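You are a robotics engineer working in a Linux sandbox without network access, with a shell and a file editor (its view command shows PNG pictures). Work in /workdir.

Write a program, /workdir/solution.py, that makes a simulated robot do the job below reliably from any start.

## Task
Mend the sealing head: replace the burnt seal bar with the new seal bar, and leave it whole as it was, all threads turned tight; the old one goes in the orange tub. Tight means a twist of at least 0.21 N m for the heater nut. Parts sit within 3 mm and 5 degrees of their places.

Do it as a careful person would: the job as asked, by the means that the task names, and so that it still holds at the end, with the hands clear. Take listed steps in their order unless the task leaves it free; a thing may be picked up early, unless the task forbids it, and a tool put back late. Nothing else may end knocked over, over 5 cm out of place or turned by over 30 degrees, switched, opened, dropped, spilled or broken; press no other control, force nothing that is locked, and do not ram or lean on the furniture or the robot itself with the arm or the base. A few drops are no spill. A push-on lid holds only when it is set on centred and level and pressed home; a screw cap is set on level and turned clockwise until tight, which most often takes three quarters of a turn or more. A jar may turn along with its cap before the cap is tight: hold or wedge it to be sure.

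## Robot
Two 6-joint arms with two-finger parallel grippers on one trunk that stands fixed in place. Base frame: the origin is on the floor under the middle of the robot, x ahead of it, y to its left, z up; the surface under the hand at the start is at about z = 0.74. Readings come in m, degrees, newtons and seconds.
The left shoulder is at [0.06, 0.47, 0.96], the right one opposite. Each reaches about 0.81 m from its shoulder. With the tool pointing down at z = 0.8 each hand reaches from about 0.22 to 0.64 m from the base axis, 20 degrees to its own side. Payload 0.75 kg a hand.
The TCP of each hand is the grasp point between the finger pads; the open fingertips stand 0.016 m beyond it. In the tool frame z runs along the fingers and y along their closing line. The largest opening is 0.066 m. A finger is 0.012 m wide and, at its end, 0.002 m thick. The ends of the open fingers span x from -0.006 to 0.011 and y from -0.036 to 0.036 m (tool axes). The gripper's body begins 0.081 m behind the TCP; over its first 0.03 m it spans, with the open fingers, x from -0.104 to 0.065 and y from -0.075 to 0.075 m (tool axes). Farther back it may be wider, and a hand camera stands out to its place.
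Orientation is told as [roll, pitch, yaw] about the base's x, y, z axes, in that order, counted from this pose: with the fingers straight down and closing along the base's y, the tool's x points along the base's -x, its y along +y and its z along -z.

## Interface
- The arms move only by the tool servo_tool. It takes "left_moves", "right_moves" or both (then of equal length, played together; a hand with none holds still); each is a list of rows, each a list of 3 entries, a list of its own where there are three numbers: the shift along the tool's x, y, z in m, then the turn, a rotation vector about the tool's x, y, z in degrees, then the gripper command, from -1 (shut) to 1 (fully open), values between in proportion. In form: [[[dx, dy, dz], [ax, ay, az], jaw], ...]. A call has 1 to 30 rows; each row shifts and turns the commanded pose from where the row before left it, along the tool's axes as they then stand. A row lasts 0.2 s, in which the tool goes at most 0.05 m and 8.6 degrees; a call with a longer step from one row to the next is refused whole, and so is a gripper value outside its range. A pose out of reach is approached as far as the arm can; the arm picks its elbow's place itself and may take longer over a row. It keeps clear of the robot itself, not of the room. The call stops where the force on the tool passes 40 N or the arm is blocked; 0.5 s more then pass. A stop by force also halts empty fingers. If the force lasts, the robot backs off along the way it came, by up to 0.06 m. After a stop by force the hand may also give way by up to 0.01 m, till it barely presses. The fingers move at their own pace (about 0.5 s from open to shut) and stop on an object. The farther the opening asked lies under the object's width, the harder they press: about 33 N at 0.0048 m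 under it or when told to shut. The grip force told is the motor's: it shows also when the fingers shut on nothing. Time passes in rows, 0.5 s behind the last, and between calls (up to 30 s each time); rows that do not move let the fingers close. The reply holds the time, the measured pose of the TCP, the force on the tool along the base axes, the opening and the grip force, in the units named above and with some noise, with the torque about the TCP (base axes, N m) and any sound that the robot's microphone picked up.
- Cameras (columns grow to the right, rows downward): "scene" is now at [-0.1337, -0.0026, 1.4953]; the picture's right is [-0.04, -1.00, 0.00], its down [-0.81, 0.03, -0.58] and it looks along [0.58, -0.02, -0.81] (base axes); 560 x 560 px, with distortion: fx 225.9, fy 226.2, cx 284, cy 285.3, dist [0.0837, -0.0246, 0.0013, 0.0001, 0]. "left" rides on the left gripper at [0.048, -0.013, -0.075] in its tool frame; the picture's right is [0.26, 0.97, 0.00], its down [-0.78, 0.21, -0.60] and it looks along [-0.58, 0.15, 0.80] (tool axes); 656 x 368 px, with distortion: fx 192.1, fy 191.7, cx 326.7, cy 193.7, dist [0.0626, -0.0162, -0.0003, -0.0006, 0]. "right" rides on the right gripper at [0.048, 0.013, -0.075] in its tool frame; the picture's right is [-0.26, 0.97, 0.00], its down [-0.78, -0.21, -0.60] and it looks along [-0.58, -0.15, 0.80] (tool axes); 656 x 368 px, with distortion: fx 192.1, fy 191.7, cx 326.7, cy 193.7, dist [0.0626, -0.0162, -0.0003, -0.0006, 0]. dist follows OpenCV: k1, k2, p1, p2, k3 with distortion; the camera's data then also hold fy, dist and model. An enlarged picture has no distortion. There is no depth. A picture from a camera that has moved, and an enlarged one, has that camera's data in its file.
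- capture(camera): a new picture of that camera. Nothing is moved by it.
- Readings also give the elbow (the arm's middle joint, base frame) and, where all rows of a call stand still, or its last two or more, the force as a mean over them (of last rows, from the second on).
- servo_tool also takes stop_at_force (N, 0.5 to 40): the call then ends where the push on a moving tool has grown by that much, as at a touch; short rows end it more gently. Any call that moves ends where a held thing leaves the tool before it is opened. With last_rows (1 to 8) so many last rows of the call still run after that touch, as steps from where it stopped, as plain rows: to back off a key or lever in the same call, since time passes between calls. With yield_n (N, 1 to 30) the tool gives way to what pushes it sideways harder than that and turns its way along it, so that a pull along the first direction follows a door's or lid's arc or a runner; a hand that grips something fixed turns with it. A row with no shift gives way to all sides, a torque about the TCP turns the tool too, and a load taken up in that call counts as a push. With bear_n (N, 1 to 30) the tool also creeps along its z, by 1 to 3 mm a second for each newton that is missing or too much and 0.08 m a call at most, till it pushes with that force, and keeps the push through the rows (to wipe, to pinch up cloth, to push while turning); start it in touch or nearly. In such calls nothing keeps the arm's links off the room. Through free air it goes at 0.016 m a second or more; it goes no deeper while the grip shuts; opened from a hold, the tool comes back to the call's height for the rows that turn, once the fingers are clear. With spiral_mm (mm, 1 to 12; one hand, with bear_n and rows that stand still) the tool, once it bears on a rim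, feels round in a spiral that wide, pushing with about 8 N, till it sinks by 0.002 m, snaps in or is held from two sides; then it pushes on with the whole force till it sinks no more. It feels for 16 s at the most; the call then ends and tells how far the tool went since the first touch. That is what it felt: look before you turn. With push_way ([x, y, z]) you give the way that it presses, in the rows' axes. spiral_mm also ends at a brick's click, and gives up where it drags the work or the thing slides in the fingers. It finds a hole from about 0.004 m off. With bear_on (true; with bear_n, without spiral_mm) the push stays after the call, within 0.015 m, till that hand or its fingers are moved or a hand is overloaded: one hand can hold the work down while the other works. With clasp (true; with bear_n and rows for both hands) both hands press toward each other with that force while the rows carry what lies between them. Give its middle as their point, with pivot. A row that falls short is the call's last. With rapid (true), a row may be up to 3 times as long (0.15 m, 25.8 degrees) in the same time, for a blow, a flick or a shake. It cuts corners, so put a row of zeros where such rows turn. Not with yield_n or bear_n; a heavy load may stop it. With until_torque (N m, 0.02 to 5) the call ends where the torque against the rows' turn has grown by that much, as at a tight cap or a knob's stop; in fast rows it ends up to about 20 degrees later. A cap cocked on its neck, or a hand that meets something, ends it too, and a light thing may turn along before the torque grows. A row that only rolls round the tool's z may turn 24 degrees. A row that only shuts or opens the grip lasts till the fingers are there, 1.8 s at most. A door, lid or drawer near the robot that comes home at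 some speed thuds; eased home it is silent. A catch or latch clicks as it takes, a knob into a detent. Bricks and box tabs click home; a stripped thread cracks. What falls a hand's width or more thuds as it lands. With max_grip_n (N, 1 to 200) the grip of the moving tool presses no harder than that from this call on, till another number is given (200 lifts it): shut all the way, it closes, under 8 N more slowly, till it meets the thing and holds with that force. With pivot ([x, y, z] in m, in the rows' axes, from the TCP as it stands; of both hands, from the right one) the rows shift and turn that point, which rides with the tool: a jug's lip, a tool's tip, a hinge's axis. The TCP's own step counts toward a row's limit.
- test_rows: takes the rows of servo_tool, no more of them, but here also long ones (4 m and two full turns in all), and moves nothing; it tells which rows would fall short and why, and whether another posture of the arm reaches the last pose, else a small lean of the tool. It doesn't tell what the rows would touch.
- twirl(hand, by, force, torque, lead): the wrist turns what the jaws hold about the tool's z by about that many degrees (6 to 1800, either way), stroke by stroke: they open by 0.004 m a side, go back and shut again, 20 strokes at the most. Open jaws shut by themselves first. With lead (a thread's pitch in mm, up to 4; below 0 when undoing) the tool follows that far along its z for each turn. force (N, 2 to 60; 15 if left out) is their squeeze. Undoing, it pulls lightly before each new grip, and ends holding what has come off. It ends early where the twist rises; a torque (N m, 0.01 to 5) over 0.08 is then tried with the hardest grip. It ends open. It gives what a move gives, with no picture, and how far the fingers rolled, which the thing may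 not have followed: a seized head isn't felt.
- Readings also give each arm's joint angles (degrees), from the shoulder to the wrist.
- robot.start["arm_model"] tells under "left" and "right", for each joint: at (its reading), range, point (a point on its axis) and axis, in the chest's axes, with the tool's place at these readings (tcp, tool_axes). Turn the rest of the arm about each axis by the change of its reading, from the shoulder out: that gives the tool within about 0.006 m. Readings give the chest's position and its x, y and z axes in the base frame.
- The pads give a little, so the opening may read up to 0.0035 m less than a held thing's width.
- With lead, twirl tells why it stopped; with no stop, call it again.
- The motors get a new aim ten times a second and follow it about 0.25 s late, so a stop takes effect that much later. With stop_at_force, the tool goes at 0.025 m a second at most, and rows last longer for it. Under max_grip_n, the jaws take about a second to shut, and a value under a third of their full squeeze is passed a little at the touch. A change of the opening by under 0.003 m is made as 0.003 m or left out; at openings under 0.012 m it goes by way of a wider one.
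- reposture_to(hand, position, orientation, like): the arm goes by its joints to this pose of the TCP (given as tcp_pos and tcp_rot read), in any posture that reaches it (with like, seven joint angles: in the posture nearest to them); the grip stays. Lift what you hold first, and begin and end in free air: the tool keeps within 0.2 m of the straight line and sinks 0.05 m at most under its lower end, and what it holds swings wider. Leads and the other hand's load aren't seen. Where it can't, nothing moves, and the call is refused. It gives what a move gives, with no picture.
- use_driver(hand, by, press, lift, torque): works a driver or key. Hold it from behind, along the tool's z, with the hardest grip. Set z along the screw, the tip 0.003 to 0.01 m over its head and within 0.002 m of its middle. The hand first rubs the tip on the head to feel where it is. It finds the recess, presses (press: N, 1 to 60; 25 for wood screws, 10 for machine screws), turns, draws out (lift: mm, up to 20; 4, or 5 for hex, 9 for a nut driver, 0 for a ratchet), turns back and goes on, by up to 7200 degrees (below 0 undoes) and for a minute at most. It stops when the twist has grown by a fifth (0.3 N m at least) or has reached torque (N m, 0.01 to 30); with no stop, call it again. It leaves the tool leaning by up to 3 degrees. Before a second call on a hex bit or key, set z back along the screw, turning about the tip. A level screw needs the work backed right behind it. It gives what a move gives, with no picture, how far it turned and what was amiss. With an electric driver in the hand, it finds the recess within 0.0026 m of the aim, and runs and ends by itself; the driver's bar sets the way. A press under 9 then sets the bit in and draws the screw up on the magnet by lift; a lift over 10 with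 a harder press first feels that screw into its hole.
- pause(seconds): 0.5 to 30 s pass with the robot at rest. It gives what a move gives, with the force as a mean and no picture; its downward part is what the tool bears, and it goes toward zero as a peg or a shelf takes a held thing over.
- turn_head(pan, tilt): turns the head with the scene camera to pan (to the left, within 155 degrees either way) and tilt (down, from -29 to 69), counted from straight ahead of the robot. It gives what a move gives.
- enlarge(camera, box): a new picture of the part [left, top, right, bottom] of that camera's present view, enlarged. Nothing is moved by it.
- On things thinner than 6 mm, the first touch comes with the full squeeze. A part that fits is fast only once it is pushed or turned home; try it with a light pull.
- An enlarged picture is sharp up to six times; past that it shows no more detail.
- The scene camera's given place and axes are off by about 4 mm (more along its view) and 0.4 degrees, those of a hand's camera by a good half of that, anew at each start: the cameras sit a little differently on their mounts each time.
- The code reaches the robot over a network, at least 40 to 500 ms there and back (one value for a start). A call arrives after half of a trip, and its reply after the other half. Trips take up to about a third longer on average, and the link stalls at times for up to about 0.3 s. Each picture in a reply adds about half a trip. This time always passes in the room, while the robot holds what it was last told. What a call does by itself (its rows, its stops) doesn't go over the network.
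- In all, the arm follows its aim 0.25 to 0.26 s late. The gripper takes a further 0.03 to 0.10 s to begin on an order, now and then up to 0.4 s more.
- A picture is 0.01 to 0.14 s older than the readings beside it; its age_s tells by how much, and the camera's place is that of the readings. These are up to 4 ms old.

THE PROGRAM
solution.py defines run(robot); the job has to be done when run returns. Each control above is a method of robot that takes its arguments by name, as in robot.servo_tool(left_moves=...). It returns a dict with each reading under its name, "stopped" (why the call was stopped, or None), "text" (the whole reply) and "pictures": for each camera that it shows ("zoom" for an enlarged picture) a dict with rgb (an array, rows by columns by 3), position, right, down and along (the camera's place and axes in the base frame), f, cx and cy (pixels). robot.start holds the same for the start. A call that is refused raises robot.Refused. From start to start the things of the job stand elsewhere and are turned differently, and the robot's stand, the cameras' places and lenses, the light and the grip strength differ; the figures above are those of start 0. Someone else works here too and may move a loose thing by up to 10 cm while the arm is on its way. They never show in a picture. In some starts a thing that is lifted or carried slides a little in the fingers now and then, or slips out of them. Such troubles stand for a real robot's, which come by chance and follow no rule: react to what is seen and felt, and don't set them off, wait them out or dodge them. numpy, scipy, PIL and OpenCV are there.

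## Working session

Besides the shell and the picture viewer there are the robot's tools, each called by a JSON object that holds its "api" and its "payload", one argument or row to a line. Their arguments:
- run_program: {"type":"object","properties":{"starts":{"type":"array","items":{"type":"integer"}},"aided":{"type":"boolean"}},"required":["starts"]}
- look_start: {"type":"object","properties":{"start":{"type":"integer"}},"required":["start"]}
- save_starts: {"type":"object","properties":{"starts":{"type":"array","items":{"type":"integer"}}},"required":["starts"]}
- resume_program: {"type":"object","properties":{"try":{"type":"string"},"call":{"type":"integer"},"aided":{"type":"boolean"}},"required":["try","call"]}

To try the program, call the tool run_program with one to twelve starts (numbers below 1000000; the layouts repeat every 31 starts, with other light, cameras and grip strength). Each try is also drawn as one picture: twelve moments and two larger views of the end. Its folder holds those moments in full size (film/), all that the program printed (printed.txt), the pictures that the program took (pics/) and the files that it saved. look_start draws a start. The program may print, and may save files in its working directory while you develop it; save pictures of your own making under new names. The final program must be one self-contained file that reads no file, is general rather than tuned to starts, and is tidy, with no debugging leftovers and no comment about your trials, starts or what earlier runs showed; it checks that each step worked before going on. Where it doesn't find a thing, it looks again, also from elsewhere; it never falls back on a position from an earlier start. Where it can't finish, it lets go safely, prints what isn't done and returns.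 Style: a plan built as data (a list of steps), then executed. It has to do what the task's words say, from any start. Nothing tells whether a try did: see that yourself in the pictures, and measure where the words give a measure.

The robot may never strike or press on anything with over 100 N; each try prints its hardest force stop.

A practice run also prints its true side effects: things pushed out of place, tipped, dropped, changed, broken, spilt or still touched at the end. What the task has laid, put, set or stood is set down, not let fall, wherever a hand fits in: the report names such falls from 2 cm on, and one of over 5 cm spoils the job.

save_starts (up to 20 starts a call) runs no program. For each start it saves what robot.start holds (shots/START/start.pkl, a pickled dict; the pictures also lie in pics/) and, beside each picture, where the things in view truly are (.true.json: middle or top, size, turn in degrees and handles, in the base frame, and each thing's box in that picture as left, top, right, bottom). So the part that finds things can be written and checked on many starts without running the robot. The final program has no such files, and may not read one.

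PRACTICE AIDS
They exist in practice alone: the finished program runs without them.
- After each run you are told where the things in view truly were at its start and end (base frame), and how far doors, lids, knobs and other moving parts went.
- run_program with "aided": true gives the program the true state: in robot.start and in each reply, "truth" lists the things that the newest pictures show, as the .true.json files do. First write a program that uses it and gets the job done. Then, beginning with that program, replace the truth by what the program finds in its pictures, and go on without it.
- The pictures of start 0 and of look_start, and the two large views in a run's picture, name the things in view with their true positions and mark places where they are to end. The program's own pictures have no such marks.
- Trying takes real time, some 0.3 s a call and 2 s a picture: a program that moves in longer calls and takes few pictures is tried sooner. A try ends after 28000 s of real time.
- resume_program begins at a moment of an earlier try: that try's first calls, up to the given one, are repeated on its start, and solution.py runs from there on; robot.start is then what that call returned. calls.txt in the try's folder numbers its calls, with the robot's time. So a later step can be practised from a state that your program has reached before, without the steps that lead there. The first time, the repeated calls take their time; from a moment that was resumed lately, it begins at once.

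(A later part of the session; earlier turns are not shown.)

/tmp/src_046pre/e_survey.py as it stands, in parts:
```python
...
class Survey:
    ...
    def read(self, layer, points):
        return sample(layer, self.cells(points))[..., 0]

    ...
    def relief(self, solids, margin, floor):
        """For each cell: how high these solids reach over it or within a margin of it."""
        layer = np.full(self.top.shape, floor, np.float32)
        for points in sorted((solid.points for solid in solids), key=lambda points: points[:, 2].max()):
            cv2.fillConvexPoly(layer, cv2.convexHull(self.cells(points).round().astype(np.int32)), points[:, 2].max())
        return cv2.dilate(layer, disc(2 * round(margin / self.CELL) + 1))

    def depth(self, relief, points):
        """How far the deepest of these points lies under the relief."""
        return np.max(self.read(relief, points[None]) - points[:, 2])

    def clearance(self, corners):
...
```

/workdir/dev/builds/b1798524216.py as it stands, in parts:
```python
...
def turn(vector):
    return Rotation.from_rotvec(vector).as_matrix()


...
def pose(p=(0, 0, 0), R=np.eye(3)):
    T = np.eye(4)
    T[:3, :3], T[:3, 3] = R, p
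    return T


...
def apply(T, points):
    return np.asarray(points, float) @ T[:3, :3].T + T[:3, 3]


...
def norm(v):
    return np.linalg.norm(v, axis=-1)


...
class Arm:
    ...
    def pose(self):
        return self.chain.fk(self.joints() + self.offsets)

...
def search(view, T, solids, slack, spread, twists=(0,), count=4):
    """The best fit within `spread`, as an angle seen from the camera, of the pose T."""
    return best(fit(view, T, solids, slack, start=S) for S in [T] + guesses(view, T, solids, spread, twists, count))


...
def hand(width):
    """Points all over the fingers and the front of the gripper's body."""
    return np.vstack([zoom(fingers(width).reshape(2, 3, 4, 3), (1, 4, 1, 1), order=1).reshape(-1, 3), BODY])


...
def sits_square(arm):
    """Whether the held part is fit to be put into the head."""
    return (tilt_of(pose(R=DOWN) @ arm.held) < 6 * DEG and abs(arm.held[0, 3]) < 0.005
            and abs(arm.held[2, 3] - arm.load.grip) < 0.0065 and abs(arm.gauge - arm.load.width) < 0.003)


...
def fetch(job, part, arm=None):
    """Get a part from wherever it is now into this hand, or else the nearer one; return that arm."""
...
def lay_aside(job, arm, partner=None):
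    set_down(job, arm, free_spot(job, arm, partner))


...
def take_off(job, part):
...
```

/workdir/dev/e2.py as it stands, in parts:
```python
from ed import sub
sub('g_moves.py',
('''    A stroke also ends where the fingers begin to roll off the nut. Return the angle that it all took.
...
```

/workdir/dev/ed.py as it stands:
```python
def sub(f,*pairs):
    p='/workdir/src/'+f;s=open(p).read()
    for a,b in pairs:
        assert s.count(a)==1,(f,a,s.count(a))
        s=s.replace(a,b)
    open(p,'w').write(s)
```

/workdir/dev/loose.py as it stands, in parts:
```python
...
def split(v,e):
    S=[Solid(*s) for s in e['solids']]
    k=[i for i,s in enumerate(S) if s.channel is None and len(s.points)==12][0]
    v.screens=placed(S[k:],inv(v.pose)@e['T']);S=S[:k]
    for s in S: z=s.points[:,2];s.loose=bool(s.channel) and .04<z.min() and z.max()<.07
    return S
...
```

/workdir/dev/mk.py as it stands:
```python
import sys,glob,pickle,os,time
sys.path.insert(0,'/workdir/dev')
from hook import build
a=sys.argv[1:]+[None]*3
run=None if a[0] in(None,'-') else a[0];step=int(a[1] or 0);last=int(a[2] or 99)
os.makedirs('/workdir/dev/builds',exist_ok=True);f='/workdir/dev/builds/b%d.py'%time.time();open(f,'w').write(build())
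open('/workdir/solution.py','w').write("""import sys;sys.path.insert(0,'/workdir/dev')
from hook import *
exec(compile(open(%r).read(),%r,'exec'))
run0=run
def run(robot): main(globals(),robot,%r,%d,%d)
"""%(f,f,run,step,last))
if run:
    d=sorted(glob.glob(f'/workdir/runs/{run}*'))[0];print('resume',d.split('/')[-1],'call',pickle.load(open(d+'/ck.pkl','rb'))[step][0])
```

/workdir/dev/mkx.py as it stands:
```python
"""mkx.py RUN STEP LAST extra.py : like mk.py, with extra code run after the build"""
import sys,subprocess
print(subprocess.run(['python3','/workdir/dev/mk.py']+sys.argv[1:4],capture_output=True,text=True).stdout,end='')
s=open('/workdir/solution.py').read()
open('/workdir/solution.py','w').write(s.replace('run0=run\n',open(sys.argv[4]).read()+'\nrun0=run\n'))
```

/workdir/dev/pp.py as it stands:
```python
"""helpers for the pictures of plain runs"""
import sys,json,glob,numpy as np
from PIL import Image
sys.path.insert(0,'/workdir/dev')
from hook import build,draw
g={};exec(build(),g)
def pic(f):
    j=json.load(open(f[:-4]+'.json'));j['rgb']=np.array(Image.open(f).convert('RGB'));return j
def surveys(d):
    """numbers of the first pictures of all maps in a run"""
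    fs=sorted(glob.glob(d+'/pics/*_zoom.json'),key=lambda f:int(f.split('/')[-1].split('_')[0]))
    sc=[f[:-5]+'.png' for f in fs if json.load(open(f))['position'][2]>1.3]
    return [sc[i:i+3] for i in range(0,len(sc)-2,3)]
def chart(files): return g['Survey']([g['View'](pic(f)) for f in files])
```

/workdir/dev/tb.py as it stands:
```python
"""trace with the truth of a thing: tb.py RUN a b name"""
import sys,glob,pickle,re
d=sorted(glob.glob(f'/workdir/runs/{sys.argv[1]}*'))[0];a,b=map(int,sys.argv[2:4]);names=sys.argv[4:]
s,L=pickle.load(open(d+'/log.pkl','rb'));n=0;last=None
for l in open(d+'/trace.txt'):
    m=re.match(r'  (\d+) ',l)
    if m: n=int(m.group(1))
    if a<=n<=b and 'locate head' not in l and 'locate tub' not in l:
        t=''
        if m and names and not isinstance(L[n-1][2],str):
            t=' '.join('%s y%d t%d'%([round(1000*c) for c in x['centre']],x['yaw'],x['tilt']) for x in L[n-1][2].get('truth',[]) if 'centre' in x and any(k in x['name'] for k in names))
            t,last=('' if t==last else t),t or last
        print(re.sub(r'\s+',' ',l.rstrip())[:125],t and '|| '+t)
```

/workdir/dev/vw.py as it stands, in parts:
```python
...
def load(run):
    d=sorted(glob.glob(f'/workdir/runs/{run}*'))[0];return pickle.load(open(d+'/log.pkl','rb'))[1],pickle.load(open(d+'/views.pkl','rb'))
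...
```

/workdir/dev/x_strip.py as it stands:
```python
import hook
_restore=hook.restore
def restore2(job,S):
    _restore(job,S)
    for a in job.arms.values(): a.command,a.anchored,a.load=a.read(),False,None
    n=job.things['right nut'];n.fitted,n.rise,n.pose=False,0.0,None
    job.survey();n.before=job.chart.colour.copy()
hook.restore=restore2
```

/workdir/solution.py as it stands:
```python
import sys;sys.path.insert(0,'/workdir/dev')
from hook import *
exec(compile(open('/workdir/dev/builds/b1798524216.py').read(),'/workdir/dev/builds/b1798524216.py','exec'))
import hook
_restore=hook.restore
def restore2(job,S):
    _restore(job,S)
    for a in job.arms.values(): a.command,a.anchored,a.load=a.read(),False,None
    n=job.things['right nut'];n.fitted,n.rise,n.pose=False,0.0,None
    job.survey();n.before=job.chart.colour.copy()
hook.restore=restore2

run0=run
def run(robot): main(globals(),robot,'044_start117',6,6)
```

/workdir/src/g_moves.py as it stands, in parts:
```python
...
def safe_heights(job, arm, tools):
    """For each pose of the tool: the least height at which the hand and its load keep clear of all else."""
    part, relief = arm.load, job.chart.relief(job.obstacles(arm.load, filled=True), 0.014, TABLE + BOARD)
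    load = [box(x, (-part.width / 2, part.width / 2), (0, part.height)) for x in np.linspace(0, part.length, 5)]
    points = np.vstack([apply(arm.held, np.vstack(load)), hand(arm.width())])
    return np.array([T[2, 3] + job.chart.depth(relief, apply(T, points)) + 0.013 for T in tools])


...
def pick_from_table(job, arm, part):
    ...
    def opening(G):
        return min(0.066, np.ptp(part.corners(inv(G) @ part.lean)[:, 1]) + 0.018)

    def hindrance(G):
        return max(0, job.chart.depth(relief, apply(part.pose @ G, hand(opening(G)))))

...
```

```bash
cd /workdir/dev; grep -v "locate head\|locate tub" ../runs/047_start117/trace.txt | cut -c1-190 | tail -42; ls ../runs/047_start117/x*.jpg
```

```text
  225 see head 0.57 [ 1.8 -4.3 -0.5] [-0.1  0.4 -0.1]
  227 l mv [352.  66. 861.] e [ 1.7 -0.5  1.5  0.1  0.2  0.4] F [-7.  8.  0.] w 0.0659
  228 see head 0.65 [-5.1 -2.1 -0.6] [ 0.6 -0.1  0.1]
  229 examine right nut [311.  55. 749.] support 5 at [322.  34. 800.] roll 48 yaw 72 42s || true [([320, 210, 757], -21.0, 0), ([192, -93, 749], -85.0, 180)]
  230 l mv [352.  67. 861.] e [ 2.  -0.8 -1.2  0.2  0.1 -0.1] F [-1.  2.  0.] w 0.0659
  231 l mv [305.   4. 862.] e [-1.1 -0.1  2.4 -0.1  0.2 -0.3] F [-5. 10. -0.] w 0.0659
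  232 see head 0.66 [ 1.8  5.9 -1. ] [ 0.3 -0.2 -0.2]
  234 l mv [344.  80. 863.] e [ 1.  -0.4  2.7  0.   0.   0.1] F [ 6. -9. -2.] w 0.0659
  235 see head 0.61 [ 2.3 -4.   0.6] [ 0.3  0.2 -0.1]
  237 l mv [419.  44. 861.] e [-1.  -0.2  1.3  0.  -0.  -0. ] F [-10.  12.  -2.] w 0.0659
  238 see head 0.61 [-3.  -2.9 -0.4] [-0.4 -0.1 -0.3]
  239 examine right nut [385.  26. 749.] support 0 at [378. -13. 737.] roll -0 yaw -0 52s || true [([320, 210, 757], -21.0, 0), ([192, -93, 749], -85.0, 180)]
  240 l mv [281. 440. 951.] e [ 0.6 -0.1  1.4 -0.2  0.1 -0.2] F [ 7. -1.  1.] w 0.0659
  241 r mv [ 276. -442.  952.] e [-0.1  0.  -0.1 -0.3 -0.  -0.6] F [ 2. -1.  1.] w 0.0659
  242 r mv [304. -77. 857.] e [ 0.8 -2.3 -3.3 -0.2  0.1 -0.3] F [-4. -7. -0.] w 0.0659
  243 see head 0.66 [ 1.3  2.6 -0.5] [-0.3  0.5  0. ]
  245 r mv [218. -83. 861.] e [-0.3 -0.1  0.6 -0.  -0.1  0.3] F [ 4.  8. -2.] w 0.0659
  246 see head 0.67 [-4.5  3.1  0.2] [0.2 0.2 0.4]
  248 r mv [210.  -0. 857.] e [ 0.1 -1.8 -3.2 -0.2  0.  -0. ] F [-2. -8.  1.] w 0.0659
  249 see head 0.63 [2.6 3.2 1. ] [-0.3 -0.3 -0.1]
  250 examine right nut [274. -38. 749.] support 17 at [291. -24. 772.] roll 55 yaw 66 62s || true [([320, 210, 757], -21.0, 0), ([192, -93, 749], -85.0, 180)]
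  251 r mv [211.   3. 855.] e [-0.2  3.  -0.5  0.  -0.  -0.1] F [-1. -2.  1.] w 0.0659
  252 r mv [ 369. -109.  861.] e [ 1.2  0.4  0.6 -0.  -0.1 -0.3] F [-5. -6.  0.] w 0.0659
  253 see head 0.63 [ 1.5 -6.9 -0.1] [ 0.1  0.5 -0.4]
  255 r mv [ 283. -104.  862.] e [-0.   1.   1.5  0.2 -0.1  0. ] F [ 5.  7. -2.] w 0.0659
  256 see head 0.71 [-3.1  3.5 -0.4] [ 0.3 -0.   0.3]
  258 r mv [288. -22. 861.] e [-0.2 -1.8  0.7 -0.1 -0.1  0.1] F [-4. -9.  0.] w 0.0659
  259 see head 0.75 [2.5 3.4 0.4] [-0.  -0.4  0.1]
  260 examine right nut [349. -67. 749.] support 2 at [346. -27. 767.] roll 49 yaw 64 57s || true [([320, 210, 757], -21.0, 0), ([192, -93, 749], -85.0, 180)]
  261 r mv [288. -18. 860.] e [-0.2  2.4 -0.2  0.1 -0.2 -0. ] F [-1. -2. -0.] w 0.0659
  263 r mv [237.  38. 861.] e [-0.9  2.7  1.  -0.1  0.1 -0.1] F [ -4. -10.  -1.] w 0.0659
  265 r mv [251. -10. 861.] e [ 0.9 -0.9  0.8 -0.1 -0.   0.1] F [ 4. 10. -1.] w 0.0659
  267 r mv [228. -47. 861.] e [ 0.8  1.1  1.1 -0.  -0.2  0.1] F [ 4.  8. -1.] w 0.0659
  268 examine right nut [205.   0. 749.] support 8 at [185. -25. 791.] roll 108 yaw 90 52s || true [([320, 210, 757], -21.0, 0), ([192, -93, 749], -85.0, 180)]
  269 r mv [226. -47. 865.] e [-1.5 -0.   3.8  0.6 -0.1 -0. ] F [ 1.  2. -1.] w 0.0659
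  270 r mv [249. -43. 860.] e [-0.4  0.1 -0.1  0.1 -0.1 -0.4] F [-4. -8. -0.] w 0.0659
  272 r mv [263. -88. 861.] e [ 1.2 -1.   0.9 -0.   0.1  0.2] F [ 4.  8. -0.] w 0.0659
  274 r mv [ 238. -126.  860.] e [-1.3  1.4  0.1 -0.2 -0.1 -0.1] F [ 4.  6. -3.] w 0.0659
  275 examine right nut [205. -80. 749.] support 178 at [190. -96. 750.] roll -179 yaw 5 34s || true [([320, 210, 757], -21.0, 0), ([192, -93, 749], -85.0, 180)]
  275 locate right nut [] [190. -96. 741.]
 [step 7 call 275]
lift off the heater block
../runs/047_start117/x229.jpg
../runs/047_start117/x239.jpg
../runs/047_start117/x250.jpg
../runs/047_start117/x260.jpg
../runs/047_start117/x268.jpg
../runs/047_start117/x275.jpg
```

```bash
cd /workdir/dev; cat x_strip.py > x_strip2.py; cat >> x_strip2.py <<'E'
bs=Job.blind_spots
Job.blind_spots=lambda job:bs(job)[5:]
def t(job,nut):
    take_off(job,nut);lay_aside(job,fetch(job,nut))
    for _ in range(3):
        arm=fetch(job,nut)
        if sits_square(arm): break
        lay_aside(job,arm)
PLAN[6]=(PLAN[6][0],t,'right nut')
E
python3 mkx.py 044_start117 6 6 x_strip2.py
```

```text
resume 044_start117 call 212
```

{"api": "resume_program", "payload": {
  "try": "044_start117",
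  "call": 235,
  "aided": true
}}

```text
start 117: the program ran to its end; ended at 605 s after 94 calls; force stops 0; side effects: none; picture: runs/048_start117/film.png
truly, at the start (base frame, m): head carrier middle [0.362, -0.058, 0.778], turned -116.0 degrees; new seal bar middle [0.425, 0.205, 0.758], turned 20.0 degrees; heater block middle [0.362, -0.058, 0.795], turned -116.0 degrees; heater nut middle [0.386, -0.01, 0.809], turned -116.0 degrees; heater nut middle [0.338, -0.107, 0.809], turned -116.0 degrees; burnt seal bar middle [0.362, -0.058, 0.772], turned -116.0 degrees; orange tub top [0.36, -0.296, 0.743], turned -83.0 degrees; orange tub middle [0.36, -0.296, 0.757], turned -83.0 degrees; repair kit board middle [0.386, 0.275, 0.744], turned -101.0 degrees
truly, at the end (base frame, m): head carrier middle [0.329, -0.002, 0.778], turned -112.0 degrees; new seal bar middle [0.425, 0.205, 0.758], turned 20.0 degrees; heater block middle [0.329, -0.002, 0.795], turned -111.0 degrees; heater nut middle [0.32, 0.21, 0.757], turned -21.0 degrees; burnt seal bar middle [0.329, -0.002, 0.772], turned -111.0 degrees; orange tub top [0.36, -0.296, 0.743], turned -83.0 degrees; orange tub middle [0.36, -0.296, 0.757], turned -83.0 degrees; repair kit board middle [0.386, 0.275, 0.744], turned -101.0 degrees; air filter middle [0.66, 0.36, 0.747], turned 96.0 degrees
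  trouble: the right arm was stopped on its way [6:226]
  trouble: the right arm was stopped on its way [6:233]
  trouble: the right arm was stopped on its way [6:240]
  trouble: the right arm was stopped on its way [6:247]
  trouble: the right arm was stopped on its way [6:254]
  trouble: the right arm was stopped on its way [6:261]
  trouble: the right arm was stopped on its way [6:268]
  trouble: the right arm was stopped on its way [6:275]
  trouble: the right arm was stopped on its way [6:282]
  trouble: the right arm was stopped on its way [6:289]
  trouble: the right arm was stopped on its way [6:296]
  trouble: the right arm was stopped on its way [6:303]
Not done: take off the right nut; lift off the heater block; put the burnt bar in the tub; lay in the new bar; set the heater block back; see that the [6:306]
calls 306 real 278
```

```bash
cd /workdir/dev; python3 tb.py 048 0 400 nut | cut -c1-200 | head -90
```

```text
 213 anchor right True || [320, 210, 757] y-21 t0 [192, -93, 749] y-85 t180
 214 r mv [310. -54. 873.] e [ 0.5 0.1 3. 0.1 -0.1 -0.3] F [-1. -2. -3.] w 0.038 
 215 r mv [ 279. -440. 952.] e [-1.3 0.5 1.8 -0.1 -0.4 0.3] F [5. 1. 0.] w 0.038 
measure the hand cameras 
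clear the workplace 
draw the head between the arms 
undo the left nut 
take off the left nut 
undo the right nut 
take off the right nut 
 [step 6 call 218 t 375.4] 
 219 r mv [ 278. -441. 952.] e [-1.1 -1.7 -0.3 -0.1 -0. -0.4] F [-2. -1. -1.] w 0.0659 
 220 r mv [250. -47. 858.] e [ 0.2 -3.8 -2.1 -0.2 0. -0.1] F [-3. -8. -1.] w 0.0659 
 222 r mv [264. -86. 860.] e [ 2.2 1.4 0. -0.1 -0. 0. ] F [ 3. 7. -2.] w 0.0659 
 224 r mv [ 238. -126. 860.] e [-1. 0.9 -0.4 0. -0.1 0. ] F [ 4. 7. -2.] w 0.0659 
 225 examine right nut [205. -80. 749.] support 170 at [190. -93. 749.] roll -179 yaw 5 23s || true [([320, 210, 757], -21.0, 
 225 locate right nut [] [190. -93. 740.] 
 225 locate right nut [] [190. -93. 740.] 
 226 r mv [ 199. -115. 846.] e [ 50.6 -18.6 11. 4.7 13.5 -31.9] F [0. 2. 3.] w 0.0481 
 trouble: the right arm was stopped on its way 
 227 r mv [ 193. -111. 873.] e [-0.3 2.5 3.6 0.4 -0.3 0.4] F [ 1. -1. -4.] w 0.0481 
 228 anchor right True 
 229 r mv [ 281. -441. 953.] e [ 0.6 -0.8 2.7 0. -0.5 0.3] F [ 1. 0. -4.] w 0.0481 
 232 locate right nut [(1.01, [354, -297]), (0.71, [354, -300]), (0.49, [351, -269])] [190. -93. 740.] 
 233 r mv [ 173. -158. 854.] e [ 24.9 -61.4 18.5 8. 2.9 -34.4] F [-1. -5. 1.] w 0.0481 
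 trouble: the right arm was stopped on its way 
 234 anchor right True 
 235 r mv [ 167. -154. 868.] e [ 0.3 2.8 -0.4 0.5 0.1 0.2] F [ 0. -1. -5.] w 0.0481 
 236 r mv [ 278. -440. 950.] e [-1.8 0.5 -0.3 -0.3 0.3 0.1] F [-4. -0. -2.] w 0.0481 
 239 locate right nut [(1.01, [354, -297]), (0.71, [354, -300]), (0.47, [351, -270])] [190. -93. 740.] 
 240 r mv [ 170. -157. 853.] e [ 22.3 -59.9 18.2 7.2 2.9 -32.2] F [-1. -6. 1.] w 0.0481 
 trouble: the right arm was stopped on its way 
 241 anchor right True 
 242 r mv [ 165. -154. 869.] e [ 1.3 1.1 0.5 -0. 0.2 -0.2] F [ 1. -1. -5.] w 0.0481 
 243 r mv [ 282. -441. 948.] e [ 1.6 -0.7 -2.1 -0.1 0.2 0. ] F [-5. 0. -2.] w 0.0481 
 246 locate right nut [(1.03, [354, -297]), (0.7, [355, -303]), (0.46, [351, -269])] [190. -93. 740.] 
 247 r mv [ 170. -162. 853.] e [ 21.6 -64.8 18.3 7.7 3.1 -34.4] F [-1. -6. 2.] w 0.0481 
 trouble: the right arm was stopped on its way 
 248 anchor right True 
 249 r mv [ 163. -160. 868.] e [ 0.2 -0.1 -0.6 -0. 0.1 -0.1] F [ 0. -1. -4.] w 0.0481 
 250 r mv [ 279. -439. 949.] e [-0.8 0.8 -1. -0.4 0.6 0. ] F [-4. -0. -3.] w 0.0481 
 253 locate right nut [(1.01, [354, -297]), (0.7, [354, -300]), (0.48, [351, -270])] [190. -93. 740.] 
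 254 r mv [ 169. -156. 854.] e [ 21.5 -59.3 18.7 7.4 2.9 -32.3] F [-1. -5. 1.] w 0.0481 
 trouble: the right arm was stopped on its way 
 255 anchor right True 
 256 r mv [ 163. -153. 870.] e [-0.6 1.6 1.1 0. 0.2 -0.2] F [ 1. 1. -4.] w 0.0481 
 257 r mv [ 277. -441. 947.] e [-3.1 -0.8 -3.4 -0.1 0.5 0.1] F [-4. -1. -3.] w 0.0481 
 260 locate right nut [(1.04, [354, -297]), (0.72, [354, -294]), (0.63, [354, -294])] [190. -93. 740.] 
 261 r mv [ 170. -158. 853.] e [ 22.1 -61.6 17.9 7.1 3. -32.9] F [-0. -5. 1.] w 0.0481 
 trouble: the right arm was stopped on its way 
 262 anchor right True 
 263 r mv [ 162. -158. 867.] e [-1.2 -1.5 -1.4 -0. 0.1 -0.1] F [ 1. -1. -5.] w 0.0481 
 264 r mv [ 279. -439. 947.] e [-0.9 0.9 -3.1 -0.1 0.4 0.2] F [-5. -1. -3.] w 0.0481 
 267 locate right nut [(1.01, [354, -297]), (0.68, [355, -303]), (0.45, [350, -269])] [190. -93. 740.] 
 268 r mv [ 172. -157. 853.] e [ 23.7 -60.4 18.3 7.2 2.9 -32.5] F [ 0. -6. 0.] w 0.0481 
 trouble: the right arm was stopped on its way 
 269 anchor right True 
 270 r mv [ 166. -156. 869.] e [ 0.9 0.1 0.1 -0.1 -0.3 -0.3] F [ 0. -1. -4.] w 0.0481 
 271 r mv [ 279. -441. 948.] e [-1.5 -1.2 -2.3 0.1 0.4 0. ] F [-5. -1. -2.] w 0.0481 
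 274 locate right nut [(1.02, [354, -297]), (0.71, [355, -303]), (0.47, [351, -269])] [190. -93. 740.] 
 275 r mv [ 171. -160. 854.] e [ 22.9 -62.8 18.6 7.2 2.9 -33. ] F [ 0. -6. 2.] w 0.0481 
 trouble: the right arm was stopped on its way 
 276 anchor right True 
 277 r mv [ 165. -158. 868.] e [ 0.8 -0.2 -0.8 0. 0.2 -0.3] F [ 0. -1. -4.] w 0.0481 
 278 r mv [ 279. -442. 948.] e [-1.5 -1.6 -1.9 -0.3 0.5 0.3] F [-5. 0. -2.] w 0.0481 
 281 locate right nut [(1.01, [354, -297]), (0.64, [355, -303]), (0.51, [350, -269])] [190. -93. 740.] 
 282 r mv [ 170. -159. 853.] e [ 21.8 -62.4 18.3 7.3 2.9 -33.6] F [ 0. -5. 1.] w 0.0481 
 trouble: the right arm was stopped on its way 
 283 anchor right True 
 284 r mv [ 162. -157. 868.] e [-1.9 0.7 -0.6 0.3 0.2 -0.1] F [ 1. -1. -4.] w 0.0481 
 285 r mv [ 279. -441. 948.] e [-1.3 -1.1 -1.9 -0.3 0.7 0.2] F [-6. -0. -2.] w 0.0481 
 288 locate right nut [(0.99, [354, -297]), (0.72, [354, -294]), (0.65, [354, -294])] [190. -93. 740.] 
 289 r mv [ 169. -154. 853.] e [ 21.3 -57.7 17.9 6.6 3. -31. ] F [-1. -6. 1.] w 0.0481 
 trouble: the right arm was stopped on its way 
 290 anchor right True 
 291 r mv [ 163. -152. 870.] e [0.5 0.8 1.2 0.2 0.2 0.1] F [ 1. -0. -4.] w 0.0481 
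 292 r mv [ 278. -439. 948.] e [-1.5 1. -2.2 -0.2 0.6 -0.1] F [-4. -0. -2.] w 0.0481 
 295 locate right nut [(1.04, [354, -297]), (0.7, [355, -303]), (0.46, [351, -269])] [190. -93. 740.] 
 296 r mv [ 169. -158. 853.] e [ 21.1 -60.9 18.1 6.9 3. -32.6] F [-1. -4. 2.] w 0.0481 
 trouble: the right arm was stopped on its way 
 297 anchor right True 
 298 r mv [ 162. -158. 868.] e [-0.7 -2.2 -1. -0. 0.2 -0.3] F [ 1. -1. -5.] w 0.0481 
 299 r mv [ 279. -440. 948.] e [-0.7 0.3 -1.9 -0.3 0.2 0.2] F [-5. -0. -3.] w 0.0481 
 302 locate right nut [(1.0, [354, -297]), (0.65, [355, -303]), (0.51, [350, -269])] [190. -93. 740.] 
 303 r mv [ 168. -151. 853.] e [ 20.4 -54.2 17.7 6.3 2.7 -28.8] F [ 0. -6. 1.] w 0.0481 
 trouble: the right arm was stopped on its way 
 304 anchor right True 
 305 r mv [ 161. -150. 868.] e [-1.1 -0.3 -1. -0. 0.1 -0.2] F [ 1. -1. -5.] w 0.0481 
 306 r mv [ 280. -442. 948.] e [-0.1 -1.8 -2.2 -0.3 0.7 0. ] F [-4. -0. -3.] w 0.0481 
Not done: take off the right nut; lift off the heater block; put the burnt bar in the tub; lay in the new bar; set the heater 
```

```bash
cd /workdir/dev; cat > dk1.py <<'E'
from pp import *
import pickle,re
globals().update({k:g[k] for k in 'pose turn DEG DOWN apply hand'.split()})
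B=pickle.load(open('/workdir/runs/045_start117/body.pkl','rb'))
H=hand(.066)
for y,z,yaw,lean,t in B:
    if z>.83 or y<-.1: continue
    m=re.search(r'\(row (\d+): ([^;]*); short by ([\d.]+) m and ([\d.]+)',t)
    if not m or 'body' not in m.group(2): continue
    x=.3-.007*(int(m.group(1))-2)+float(m.group(3))
    P=apply(pose((x,y,z),turn([0,lean*DEG,0])@turn([0,0,yaw*DEG])@DOWN),H)
    d=np.hypot(np.maximum(0,P[:,0]-.18),np.maximum(0,P[:,2]-.83));k=d.argmin()
    print(z,yaw,lean,'x %.3f'%x,'d %.0f'%(1000*d[k]),(P[k,[0,2]]*1000).round(),(H[k]*1000).round())
E
python3 dk1.py
```

```text
0.76 -120 20 x 0.223 d 0 [180. 801.] [-17. -53. -24.]
0.76 -120 35 x 0.212 d 0 [179. 764.] [ -2. -33.  16.]
0.76 -90 0 x 0.253 d 5 [185. 820.] [-30. -68. -60.]
0.76 -90 20 x 0.220 d 0 [180. 779.] [ -9. -44.  -4.]
0.76 -90 35 x 0.214 d 0 [178. 766.] [ -2. -33.  16.]
0.76 -60 0 x 0.250 d 0 [179. 820.] [ 25. -68. -60.]
0.76 -60 20 x 0.223 d 0 [180. 809.] [ 17. -56. -31.]
0.76 -60 35 x 0.216 d 0 [179. 766.] [  8. -35.  16.]
0.76 -30 0 x 0.233 d 0 [177. 820.] [ 25. -68. -60.]
0.76 -30 20 x 0.212 d 1 [181. 828.] [ 23. -65. -53.]
0.76 -30 35 x 0.206 d 0 [178. 760.] [  8. -33.  16.]
0.76 0 0 x 0.237 d 11 [172. 841.] [ 65. -75. -81.]
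0.76 0 20 x 0.188 d 0 [175. 748.] [  8. -33.  16.]
0.76 0 35 x 0.185 d 0 [178. 746.] [ -2. -33.  16.]
0.76 30 0 x 0.234 d 0 [178. 820.] [ 25.  68. -60.]
0.76 30 20 x 0.212 d 1 [181. 828.] [ 23.  65. -53.]
0.76 30 35 x 0.206 d 0 [178. 760.] [ 8. 33. 16.]
0.76 60 0 x 0.249 d 0 [178. 820.] [ 25.  68. -60.]
0.76 60 20 x 0.223 d 0 [180. 809.] [ 17.  56. -31.]
0.76 60 35 x 0.216 d 0 [179. 766.] [ 8. 35. 16.]
0.76 90 0 x 0.253 d 5 [185. 820.] [-30.  68. -60.]
0.76 90 20 x 0.220 d 0 [180. 779.] [-9. 44. -4.]
0.76 90 35 x 0.214 d 0 [178. 766.] [-2. 33. 16.]
0.76 120 0 x 0.252 d 0 [178. 820.] [-30.  68. -60.]
0.76 120 20 x 0.223 d 0 [180. 801.] [-17.  53. -24.]
0.76 120 35 x 0.212 d 0 [179. 764.] [-2. 33. 16.]
0.76 150 0 x 0.231 d 0 [178. 805.] [-25.  62. -45.]
0.76 150 20 x 0.211 d 0 [179. 804.] [-19.  56. -31.]
0.76 150 35 x 0.202 d 0 [178. 757.] [-2. 33. 16.]
0.79 -90 0 x 0.236 d 0 [180. 821.] [-19. -56. -31.]
0.79 -60 0 x 0.242 d 1 [181. 828.] [ 19. -59. -38.]
0.79 -30 0 x 0.231 d 5 [185. 828.] [ 19. -59. -38.]
0.79 0 0 x 0.204 d 5 [185. 828.] [ 19. -37. -38.]
0.79 30 0 x 0.231 d 5 [185. 828.] [ 19.  59. -38.]
0.79 60 0 x 0.242 d 1 [181. 828.] [ 19.  59. -38.]
0.79 90 0 x 0.237 d 0 [178. 828.] [-22.  59. -38.]
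0.79 120 0 x 0.240 d 0 [178. 828.] [-22.  59. -38.]
0.79 150 0 x 0.229 d 0 [180. 828.] [-22.  59. -38.]
0.83 -90 0 x 0.220 d 0 [179. 827.] [ -7. -41.   3.]
0.83 -60 0 x 0.222 d 1 [181. 827.] [ 10. -41.   3.]
0.83 -30 0 x 0.211 d 2 [182. 827.] [ 10. -41.   3.]
0.83 0 0 x 0.190 d 0 [180. 827.] [ 10. -34.   3.]
0.83 30 0 x 0.211 d 2 [182. 827.] [10. 41.  3.]
0.83 60 0 x 0.222 d 1 [181. 827.] [10. 41.  3.]
0.83 90 0 x 0.220 d 0 [179. 827.] [-7. 41.  3.]
0.83 120 0 x 0.221 d 2 [182. 827.] [-7. 41.  3.]
0.83 150 0 x 0.208 d 1 [181. 827.] [-7. 41.  3.]
```

```bash
cd /workdir/dev; cat > e3.py <<'E'
from ed import sub
sub('e_survey.py',
('''    def depth(self, relief, points):
        """How far the deepest of these points lies under the relief."""
        return np.max(self.read(relief, points[None]) - points[:, 2])
''','''    def depths(self, relief, points):
        """How far each of these points lies under the relief."""
        return self.read(relief, points[None])[0] - points[:, 2]
'''))
sub('g_moves.py',
('job.chart.depth(relief, apply(T, points)) + 0.013','job.chart.depths(relief, apply(T, points)).max() + 0.013'),
('max(0, job.chart.depth(relief, apply(part.pose @ G, hand(opening(G)))))','norm(np.maximum(0, job.chart.depths(relief, apply(part.pose @ G, hand(opening(G))))))'))
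E
python3 e3.py; python3 mkx.py 044_start117 6 6 x_strip2.py
```

```text
resume 044_start117 call 212
```

{"api": "resume_program", "payload": {
  "try": "044_start117",
  "call": 235,
  "aided": true
}}

```text
start 117: the program ran to its end; ended at 601 s after 103 calls; force stops 0; side effects: w sealer nut1 is still touched; picture: runs/049_start117/film.png
truly, at the start (base frame, m): head carrier middle [0.362, -0.058, 0.778], turned -116.0 degrees; new seal bar middle [0.425, 0.205, 0.758], turned 20.0 degrees; heater block middle [0.362, -0.058, 0.795], turned -116.0 degrees; heater nut middle [0.386, -0.01, 0.809], turned -116.0 degrees; heater nut middle [0.338, -0.107, 0.809], turned -116.0 degrees; burnt seal bar middle [0.362, -0.058, 0.772], turned -116.0 degrees; orange tub top [0.36, -0.296, 0.743], turned -83.0 degrees; orange tub middle [0.36, -0.296, 0.757], turned -83.0 degrees; repair kit board middle [0.386, 0.275, 0.744], turned -101.0 degrees
truly, at the end (base frame, m): head carrier middle [0.329, -0.002, 0.778], turned -112.0 degrees; new seal bar middle [0.425, 0.205, 0.758], turned 20.0 degrees; heater block middle [0.329, -0.002, 0.795], turned -111.0 degrees; heater nut middle [0.32, 0.21, 0.757], turned -21.0 degrees; heater nut middle [0.456, -0.176, 0.768], turned -101.0 degrees; burnt seal bar middle [0.329, -0.002, 0.772], turned -111.0 degrees; orange tub top [0.36, -0.296, 0.743], turned -83.0 degrees; orange tub middle [0.36, -0.296, 0.757], turned -83.0 degrees; repair kit board middle [0.386, 0.275, 0.744], turned -101.0 degrees; leaflet middle [0.691, 0.004, 0.873], turned -92.0 degrees; air filter middle [0.66, 0.36, 0.747], turned 96.0 degrees
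  trouble: the right nut is not where it was [6:229]
calls 315 real 344
```

```bash
cd /workdir/dev; python3 tb.py 049 225 400 nut | cut -c1-200 | head -70
```

```text
 225 examine right nut [205. -80. 749.] support 175 at [190. -93. 749.] roll -179 yaw -9 31s || true [([320, 210, 757], -21.0 || [320, 210, 757] y-21 t0 [192, -93, 749] y-85 t180
 225 locate right nut [] [190. -93. 740.] 
 225 locate right nut [] [190. -93. 740.] 
 226 r mv [248. -91. 825.] e [ 2.1 -0.9 -1.6 -0.5 -0.7 -0.1] F [-6. -6. 1.] w 0.049 
 227 see right nut 0.53 [ 0.8 -1.7 0.7] [-0.4 -1.3 -1. ] 
 228 r mv [214. -97. 784.] e [ 1. -2.7 1. -0.3 0.1 0.3] F [2. 2. 2.] w 0.049 
 229 see right nut 0.07 [ 2.9 0.8 -4. ] [-1.2 2. 0. ] 
 trouble: the right nut is not where it was 
 230 r mv [265. -95. 851.] e [-0.7 -0.5 -1.4 -0.1 -0.4 -0.4] F [-2. -0. -4.] w 0.049 
 231 r mv [ 280. -438. 950.] e [-0.1 1.7 0.3 0.1 0.1 0.3] F [7. 1. 0.] w 0.049 
 235 r mv [ 279. -439. 950.] e [-0.8 -1.1 -0.2 0. 0.1 -0.4] F [4. 1. 0.] w 0.0659 
 237 r mv [239. 6. 859.] e [ 2. -0.1 -1.5 -0. 0. -0.3] F [-4. -9. -1.] w 0.0659 
 239 r mv [261. -34. 860.] e [ 0.8 0. -0.4 -0.2 -0.1 -0.2] F [ 4. 9. -1.] w 0.0659 
 241 r mv [247. -78. 861.] e [-0.9 -0.4 0.8 0.1 0.2 -0.2] F [ 3. 9. -1.] w 0.0659 
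 242 examine right nut [216. -43. 749.] support 226 at [218. -41. 750.] roll -180 yaw -8 51s || true [([320, 210, 757], -21.0 
 242 locate right nut [(0.75, [216, -43]), (0.48, [342, -383]), (0.37, [343, -383])] [218. -41. 741.] 
 242 locate right nut [(0.75, [216, -43]), (0.48, [342, -383]), (0.37, [343, -383])] [218. -41. 741.] 
 243 r mv [243. -44. 843.] e [ 0.7 0.7 0. -0. 0.2 0.3] F [-5. -8. 0.] w 0.0481 
 244 see right nut 0.68 [ 3. 3.7 -0.5] [0. 1.1 1.7] 
 245 r mv [232. -40. 789.] e [-0. -0.4 0.3 0.1 0.2 0.2] F [2. 2. 2.] w 0.0481 
 246 see right nut 0.73 [ 0.5 0. -0. ] [-0.1 -1.3 -0.4] 
 247 r mv [229. -39. 780.] e [-1.1 0.4 -0.2 -0.2 -0. 0. ] F [1. 1. 2.] w 0.0481 
 247 r st [229. -39. 780.] e [-1.1 0.4 -0.2 -0.2 -0. 0. ] F [1. 1. 2.] w 0.0481 
 248 r mv [223. -39. 760.] e [-1. -1. -0.3 -0.4 -0.2 -0.1] F [1. 2. 2.] w 0.0481 
 250 r st [224. -39. 759.] e [-0.2 -0.3 -1.6 0.2 -0.1 -0. ] F [-3. -6. 2.] w 0.0481 
 252 r mv [226. -39. 779.] e [ 1.1 -0.3 -0.4 -0.2 -0.1 -0.1] F [-0. -1. -6.] w 0.0281 || [320, 210, 757] y-21 t0 [220, -37, 770] y-83 t180
 253 load 0.58 [0.7 1.3 0.3] [-0. -0.1 0. ] 
 held [2.2 1.3 0.9] tilt 167.1 
 255 r mv [ 458. -178. 784.] e [-1.5 -1.7 -2. 0.5 0.5 -0.3] F [1. 2. 2.] w 0.0281 || [320, 210, 757] y-21 t0 [462, -183, 779] y-7 t129
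 256 load 0.73 [ 0.3 -0.1 1.9] [-0. -2. 0.] 
 held [2.5 1.1 2.9] tilt 165.1 
 257 r mv! [ 458. -175. 762.] e [-0.6 -0.1 1.2 0.3 0.3 -0.1] F [-5. -8. 6.] w 0.0281 || [320, 210, 757] y-21 t0 [461, -180, 757] y-7 t128
 260 r mv [ 442. -154. 786.] e [-0.4 0.9 -0.2 0.1 0.1 -0.1] F [-0. -1. -4.] w 0.0382 || [320, 210, 757] y-21 t0 [476, -187, 749] y3 t180
 261 r mv [ 442. -153. 849.] e [-0.1 1.2 -1.1 -0. 0.2 -0.1] F [ 6. 7. -4.] w 0.0659 
 262 r mv [ 485. -239. 861.] e [ 0.6 -1.5 0.9 -0.2 -0.4 0. ] F [ 9. 5. -1.] w 0.0659 
 264 r mv [ 405. -202. 861.] e [-2. 0.4 0.8 0.2 0.1 0.3] F [ 7. 4. -1.] w 0.0659 
 266 r mv [ 441. -126. 860.] e [-0.8 -0.9 0.3 -0.2 -0.1 0.1] F [-7. -7. 0.] w 0.0659 
 267 examine right nut [ 464. -182. 754.] support 226 at [ 478. -186. 749.] roll 180 yaw 17 24s || true [([320, 210, 757], -2 
 268 r mv [ 280. -440. 953.] e [-0.2 0.4 3.2 0.1 -0.4 -0.1] F [6. 1. 0.] w 0.0659 
 271 locate right nut [(1.01, [354, -297]), (0.68, [355, -303]), (0.47, [351, -269])] [ 478. -186. 740.] 
 272 r mv [ 488. -224. 835.] e [-1. -1.5 -2.4 -0.2 0.2 0.4] F [-8. -3. 0.] w 0.0481 
 273 see right nut 0.72 [ 0.4 -4.2 -0.5] [1.4 2. 2.9] 
 274 r mv [ 487. -205. 786.] e [ 1.9 0.4 -0.4 -0.1 0.1 -0.1] F [-8. -3. 2.] w 0.0481 
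 275 see right nut 0.86 [-0.3 0.2 -0.5] [ 0.4 0.8 -0.7] 
 276 r mv [ 484. -201. 778.] e [ 0.1 0.1 -0.1 0.1 0.2 0.4] F [2. 0. 2.] w 0.0481 
 276 r st [ 484. -201. 778.] e [ 0.1 0.1 -0.1 0.1 0.2 0.4] F [2. 0. 2.] w 0.0481 
 277 r mv [ 479. -195. 758.] e [-1.4 -1.5 -0.2 -0.1 0.3 0.4] F [-0. 0. 3.] w 0.0481 
 282 r st [ 480. -194. 759.] e [-1. -0. 0.4 -0.3 0.5 0.2] F [-6. -3. 2.] w 0.0481 
 284 r mv [ 478. -195. 778.] e [-1.7 -1.7 -2.6 -0.6 0.7 -0.2] F [ 5. 2. -5.] w 0.0281 || [320, 210, 757] y-21 t0 [474, -189, 768] y2 t179
 285 load 0.74 [0.6 1.4 0.1] [ 0. -1.9 0. ] 
 held [2.3 1.4 2.7] tilt 155.6 
 287 r mv [ 430. -166. 783.] e [ 1.1 -1.1 -1. -0.2 -0.5 -0.4] F [-11. -5. 3.] w 0.0281 || [320, 210, 757] y-21 t0 [422, -161, 776] y-124 t105
 288 load 0.65 [0.5 0.7 0.7] [-0. -0.8 -0. ] 
 held [2.8 2.1 3.5] tilt 154.9 
 289 r mv! [ 432. -164. 764.] e [ 1.8 0.9 5. 0.5 -0.2 0.2] F [-8. -5. 11.] w 0.0281 || [320, 210, 757] y-21 t0 [423, -158, 757] y-123 t105
 292 r mv [ 457. -177. 786.] e [ 0.8 -0.1 -0.1 -0. 0. -0.1] F [-12. -5. 3.] w 0.0382 || [320, 210, 757] y-21 t0 [454, -175, 749] y-101 t0
 293 r mv [ 457. -178. 851.] e [ 0.6 -0.8 0.9 0.2 -0.4 0.2] F [ 6. 3. -4.] w 0.0659 
 294 r mv [ 473. -194. 860.] e [-0.1 1.4 -0.1 0.5 0.3 0. ] F [ 8. 6. -1.] w 0.0659 
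 296 r mv [ 391. -209. 860.] e [ 1. 1.5 0.1 0.1 -0.1 0.5] F [ 8. 5. -0.] w 0.0659 
 298 r mv [ 371. -129. 859.] e [-3.5 -1.6 -0.8 -0.3 0.1 0.1] F [-5. -6. 0.] w 0.0659 
 299 examine right nut [ 422. -161. 758.] support 254 at [ 452. -177. 749.] roll 2 yaw -11 22s || true [([320, 210, 757], -21 
 300 r mv [ 371. -129. 872.] e [-0.3 -0.2 2.2 0.1 -0.2 -0.1] F [ 1. 1. -3.] w 0.0659 
 301 r mv [ 279. -436. 950.] e [-1. 4. 0.2 0.2 0.3 -0.4] F [ 6. 1. -0.] w 0.0659 
 304 locate right nut [(1.13, [451, -179])] [ 452. -177. 740.] 
 305 r mv [ 452. -179. 845.] e [-0.9 -2.8 0.1 0.1 -0.2 0. ] F [-7. -5. 0.] w 0.0481 
 306 see right nut 0.82 [4.7 2.5 0.5] [-0.7 -1.3 -0.3] 
 307 r mv [ 460. -173. 793.] e [ 2.4 2. 2.8 0.1 -0.4 0.1] F [-6. -4. 2.] w 0.0481 
 308 see right nut 0.91 [ 0.2 -0.8 -0.4] [-1. -0.3 1.2] 
 309 r mv [ 459. -177. 779.] e [ 1.5 -1.7 -2.4 0. 0.1 -0.2] F [2. 2. 3.] w 0.0481 
 310 r st [ 458. -175. 781.] e [ 0.7 0.3 0.5 -0.5 0.5 -0.1] F [-8. -6. 2.] w 0.0481 
```

```bash
cd /workdir; cp -r src /tmp/src_050; rm -f runs/0[0-3]*/log.pkl; rm -rf runs/0[0-3]*/pics; df -h /workdir | tail -1; python3 dev/mk.py
```

```text
/dev/vda        252G   17G   65G  21% /
```

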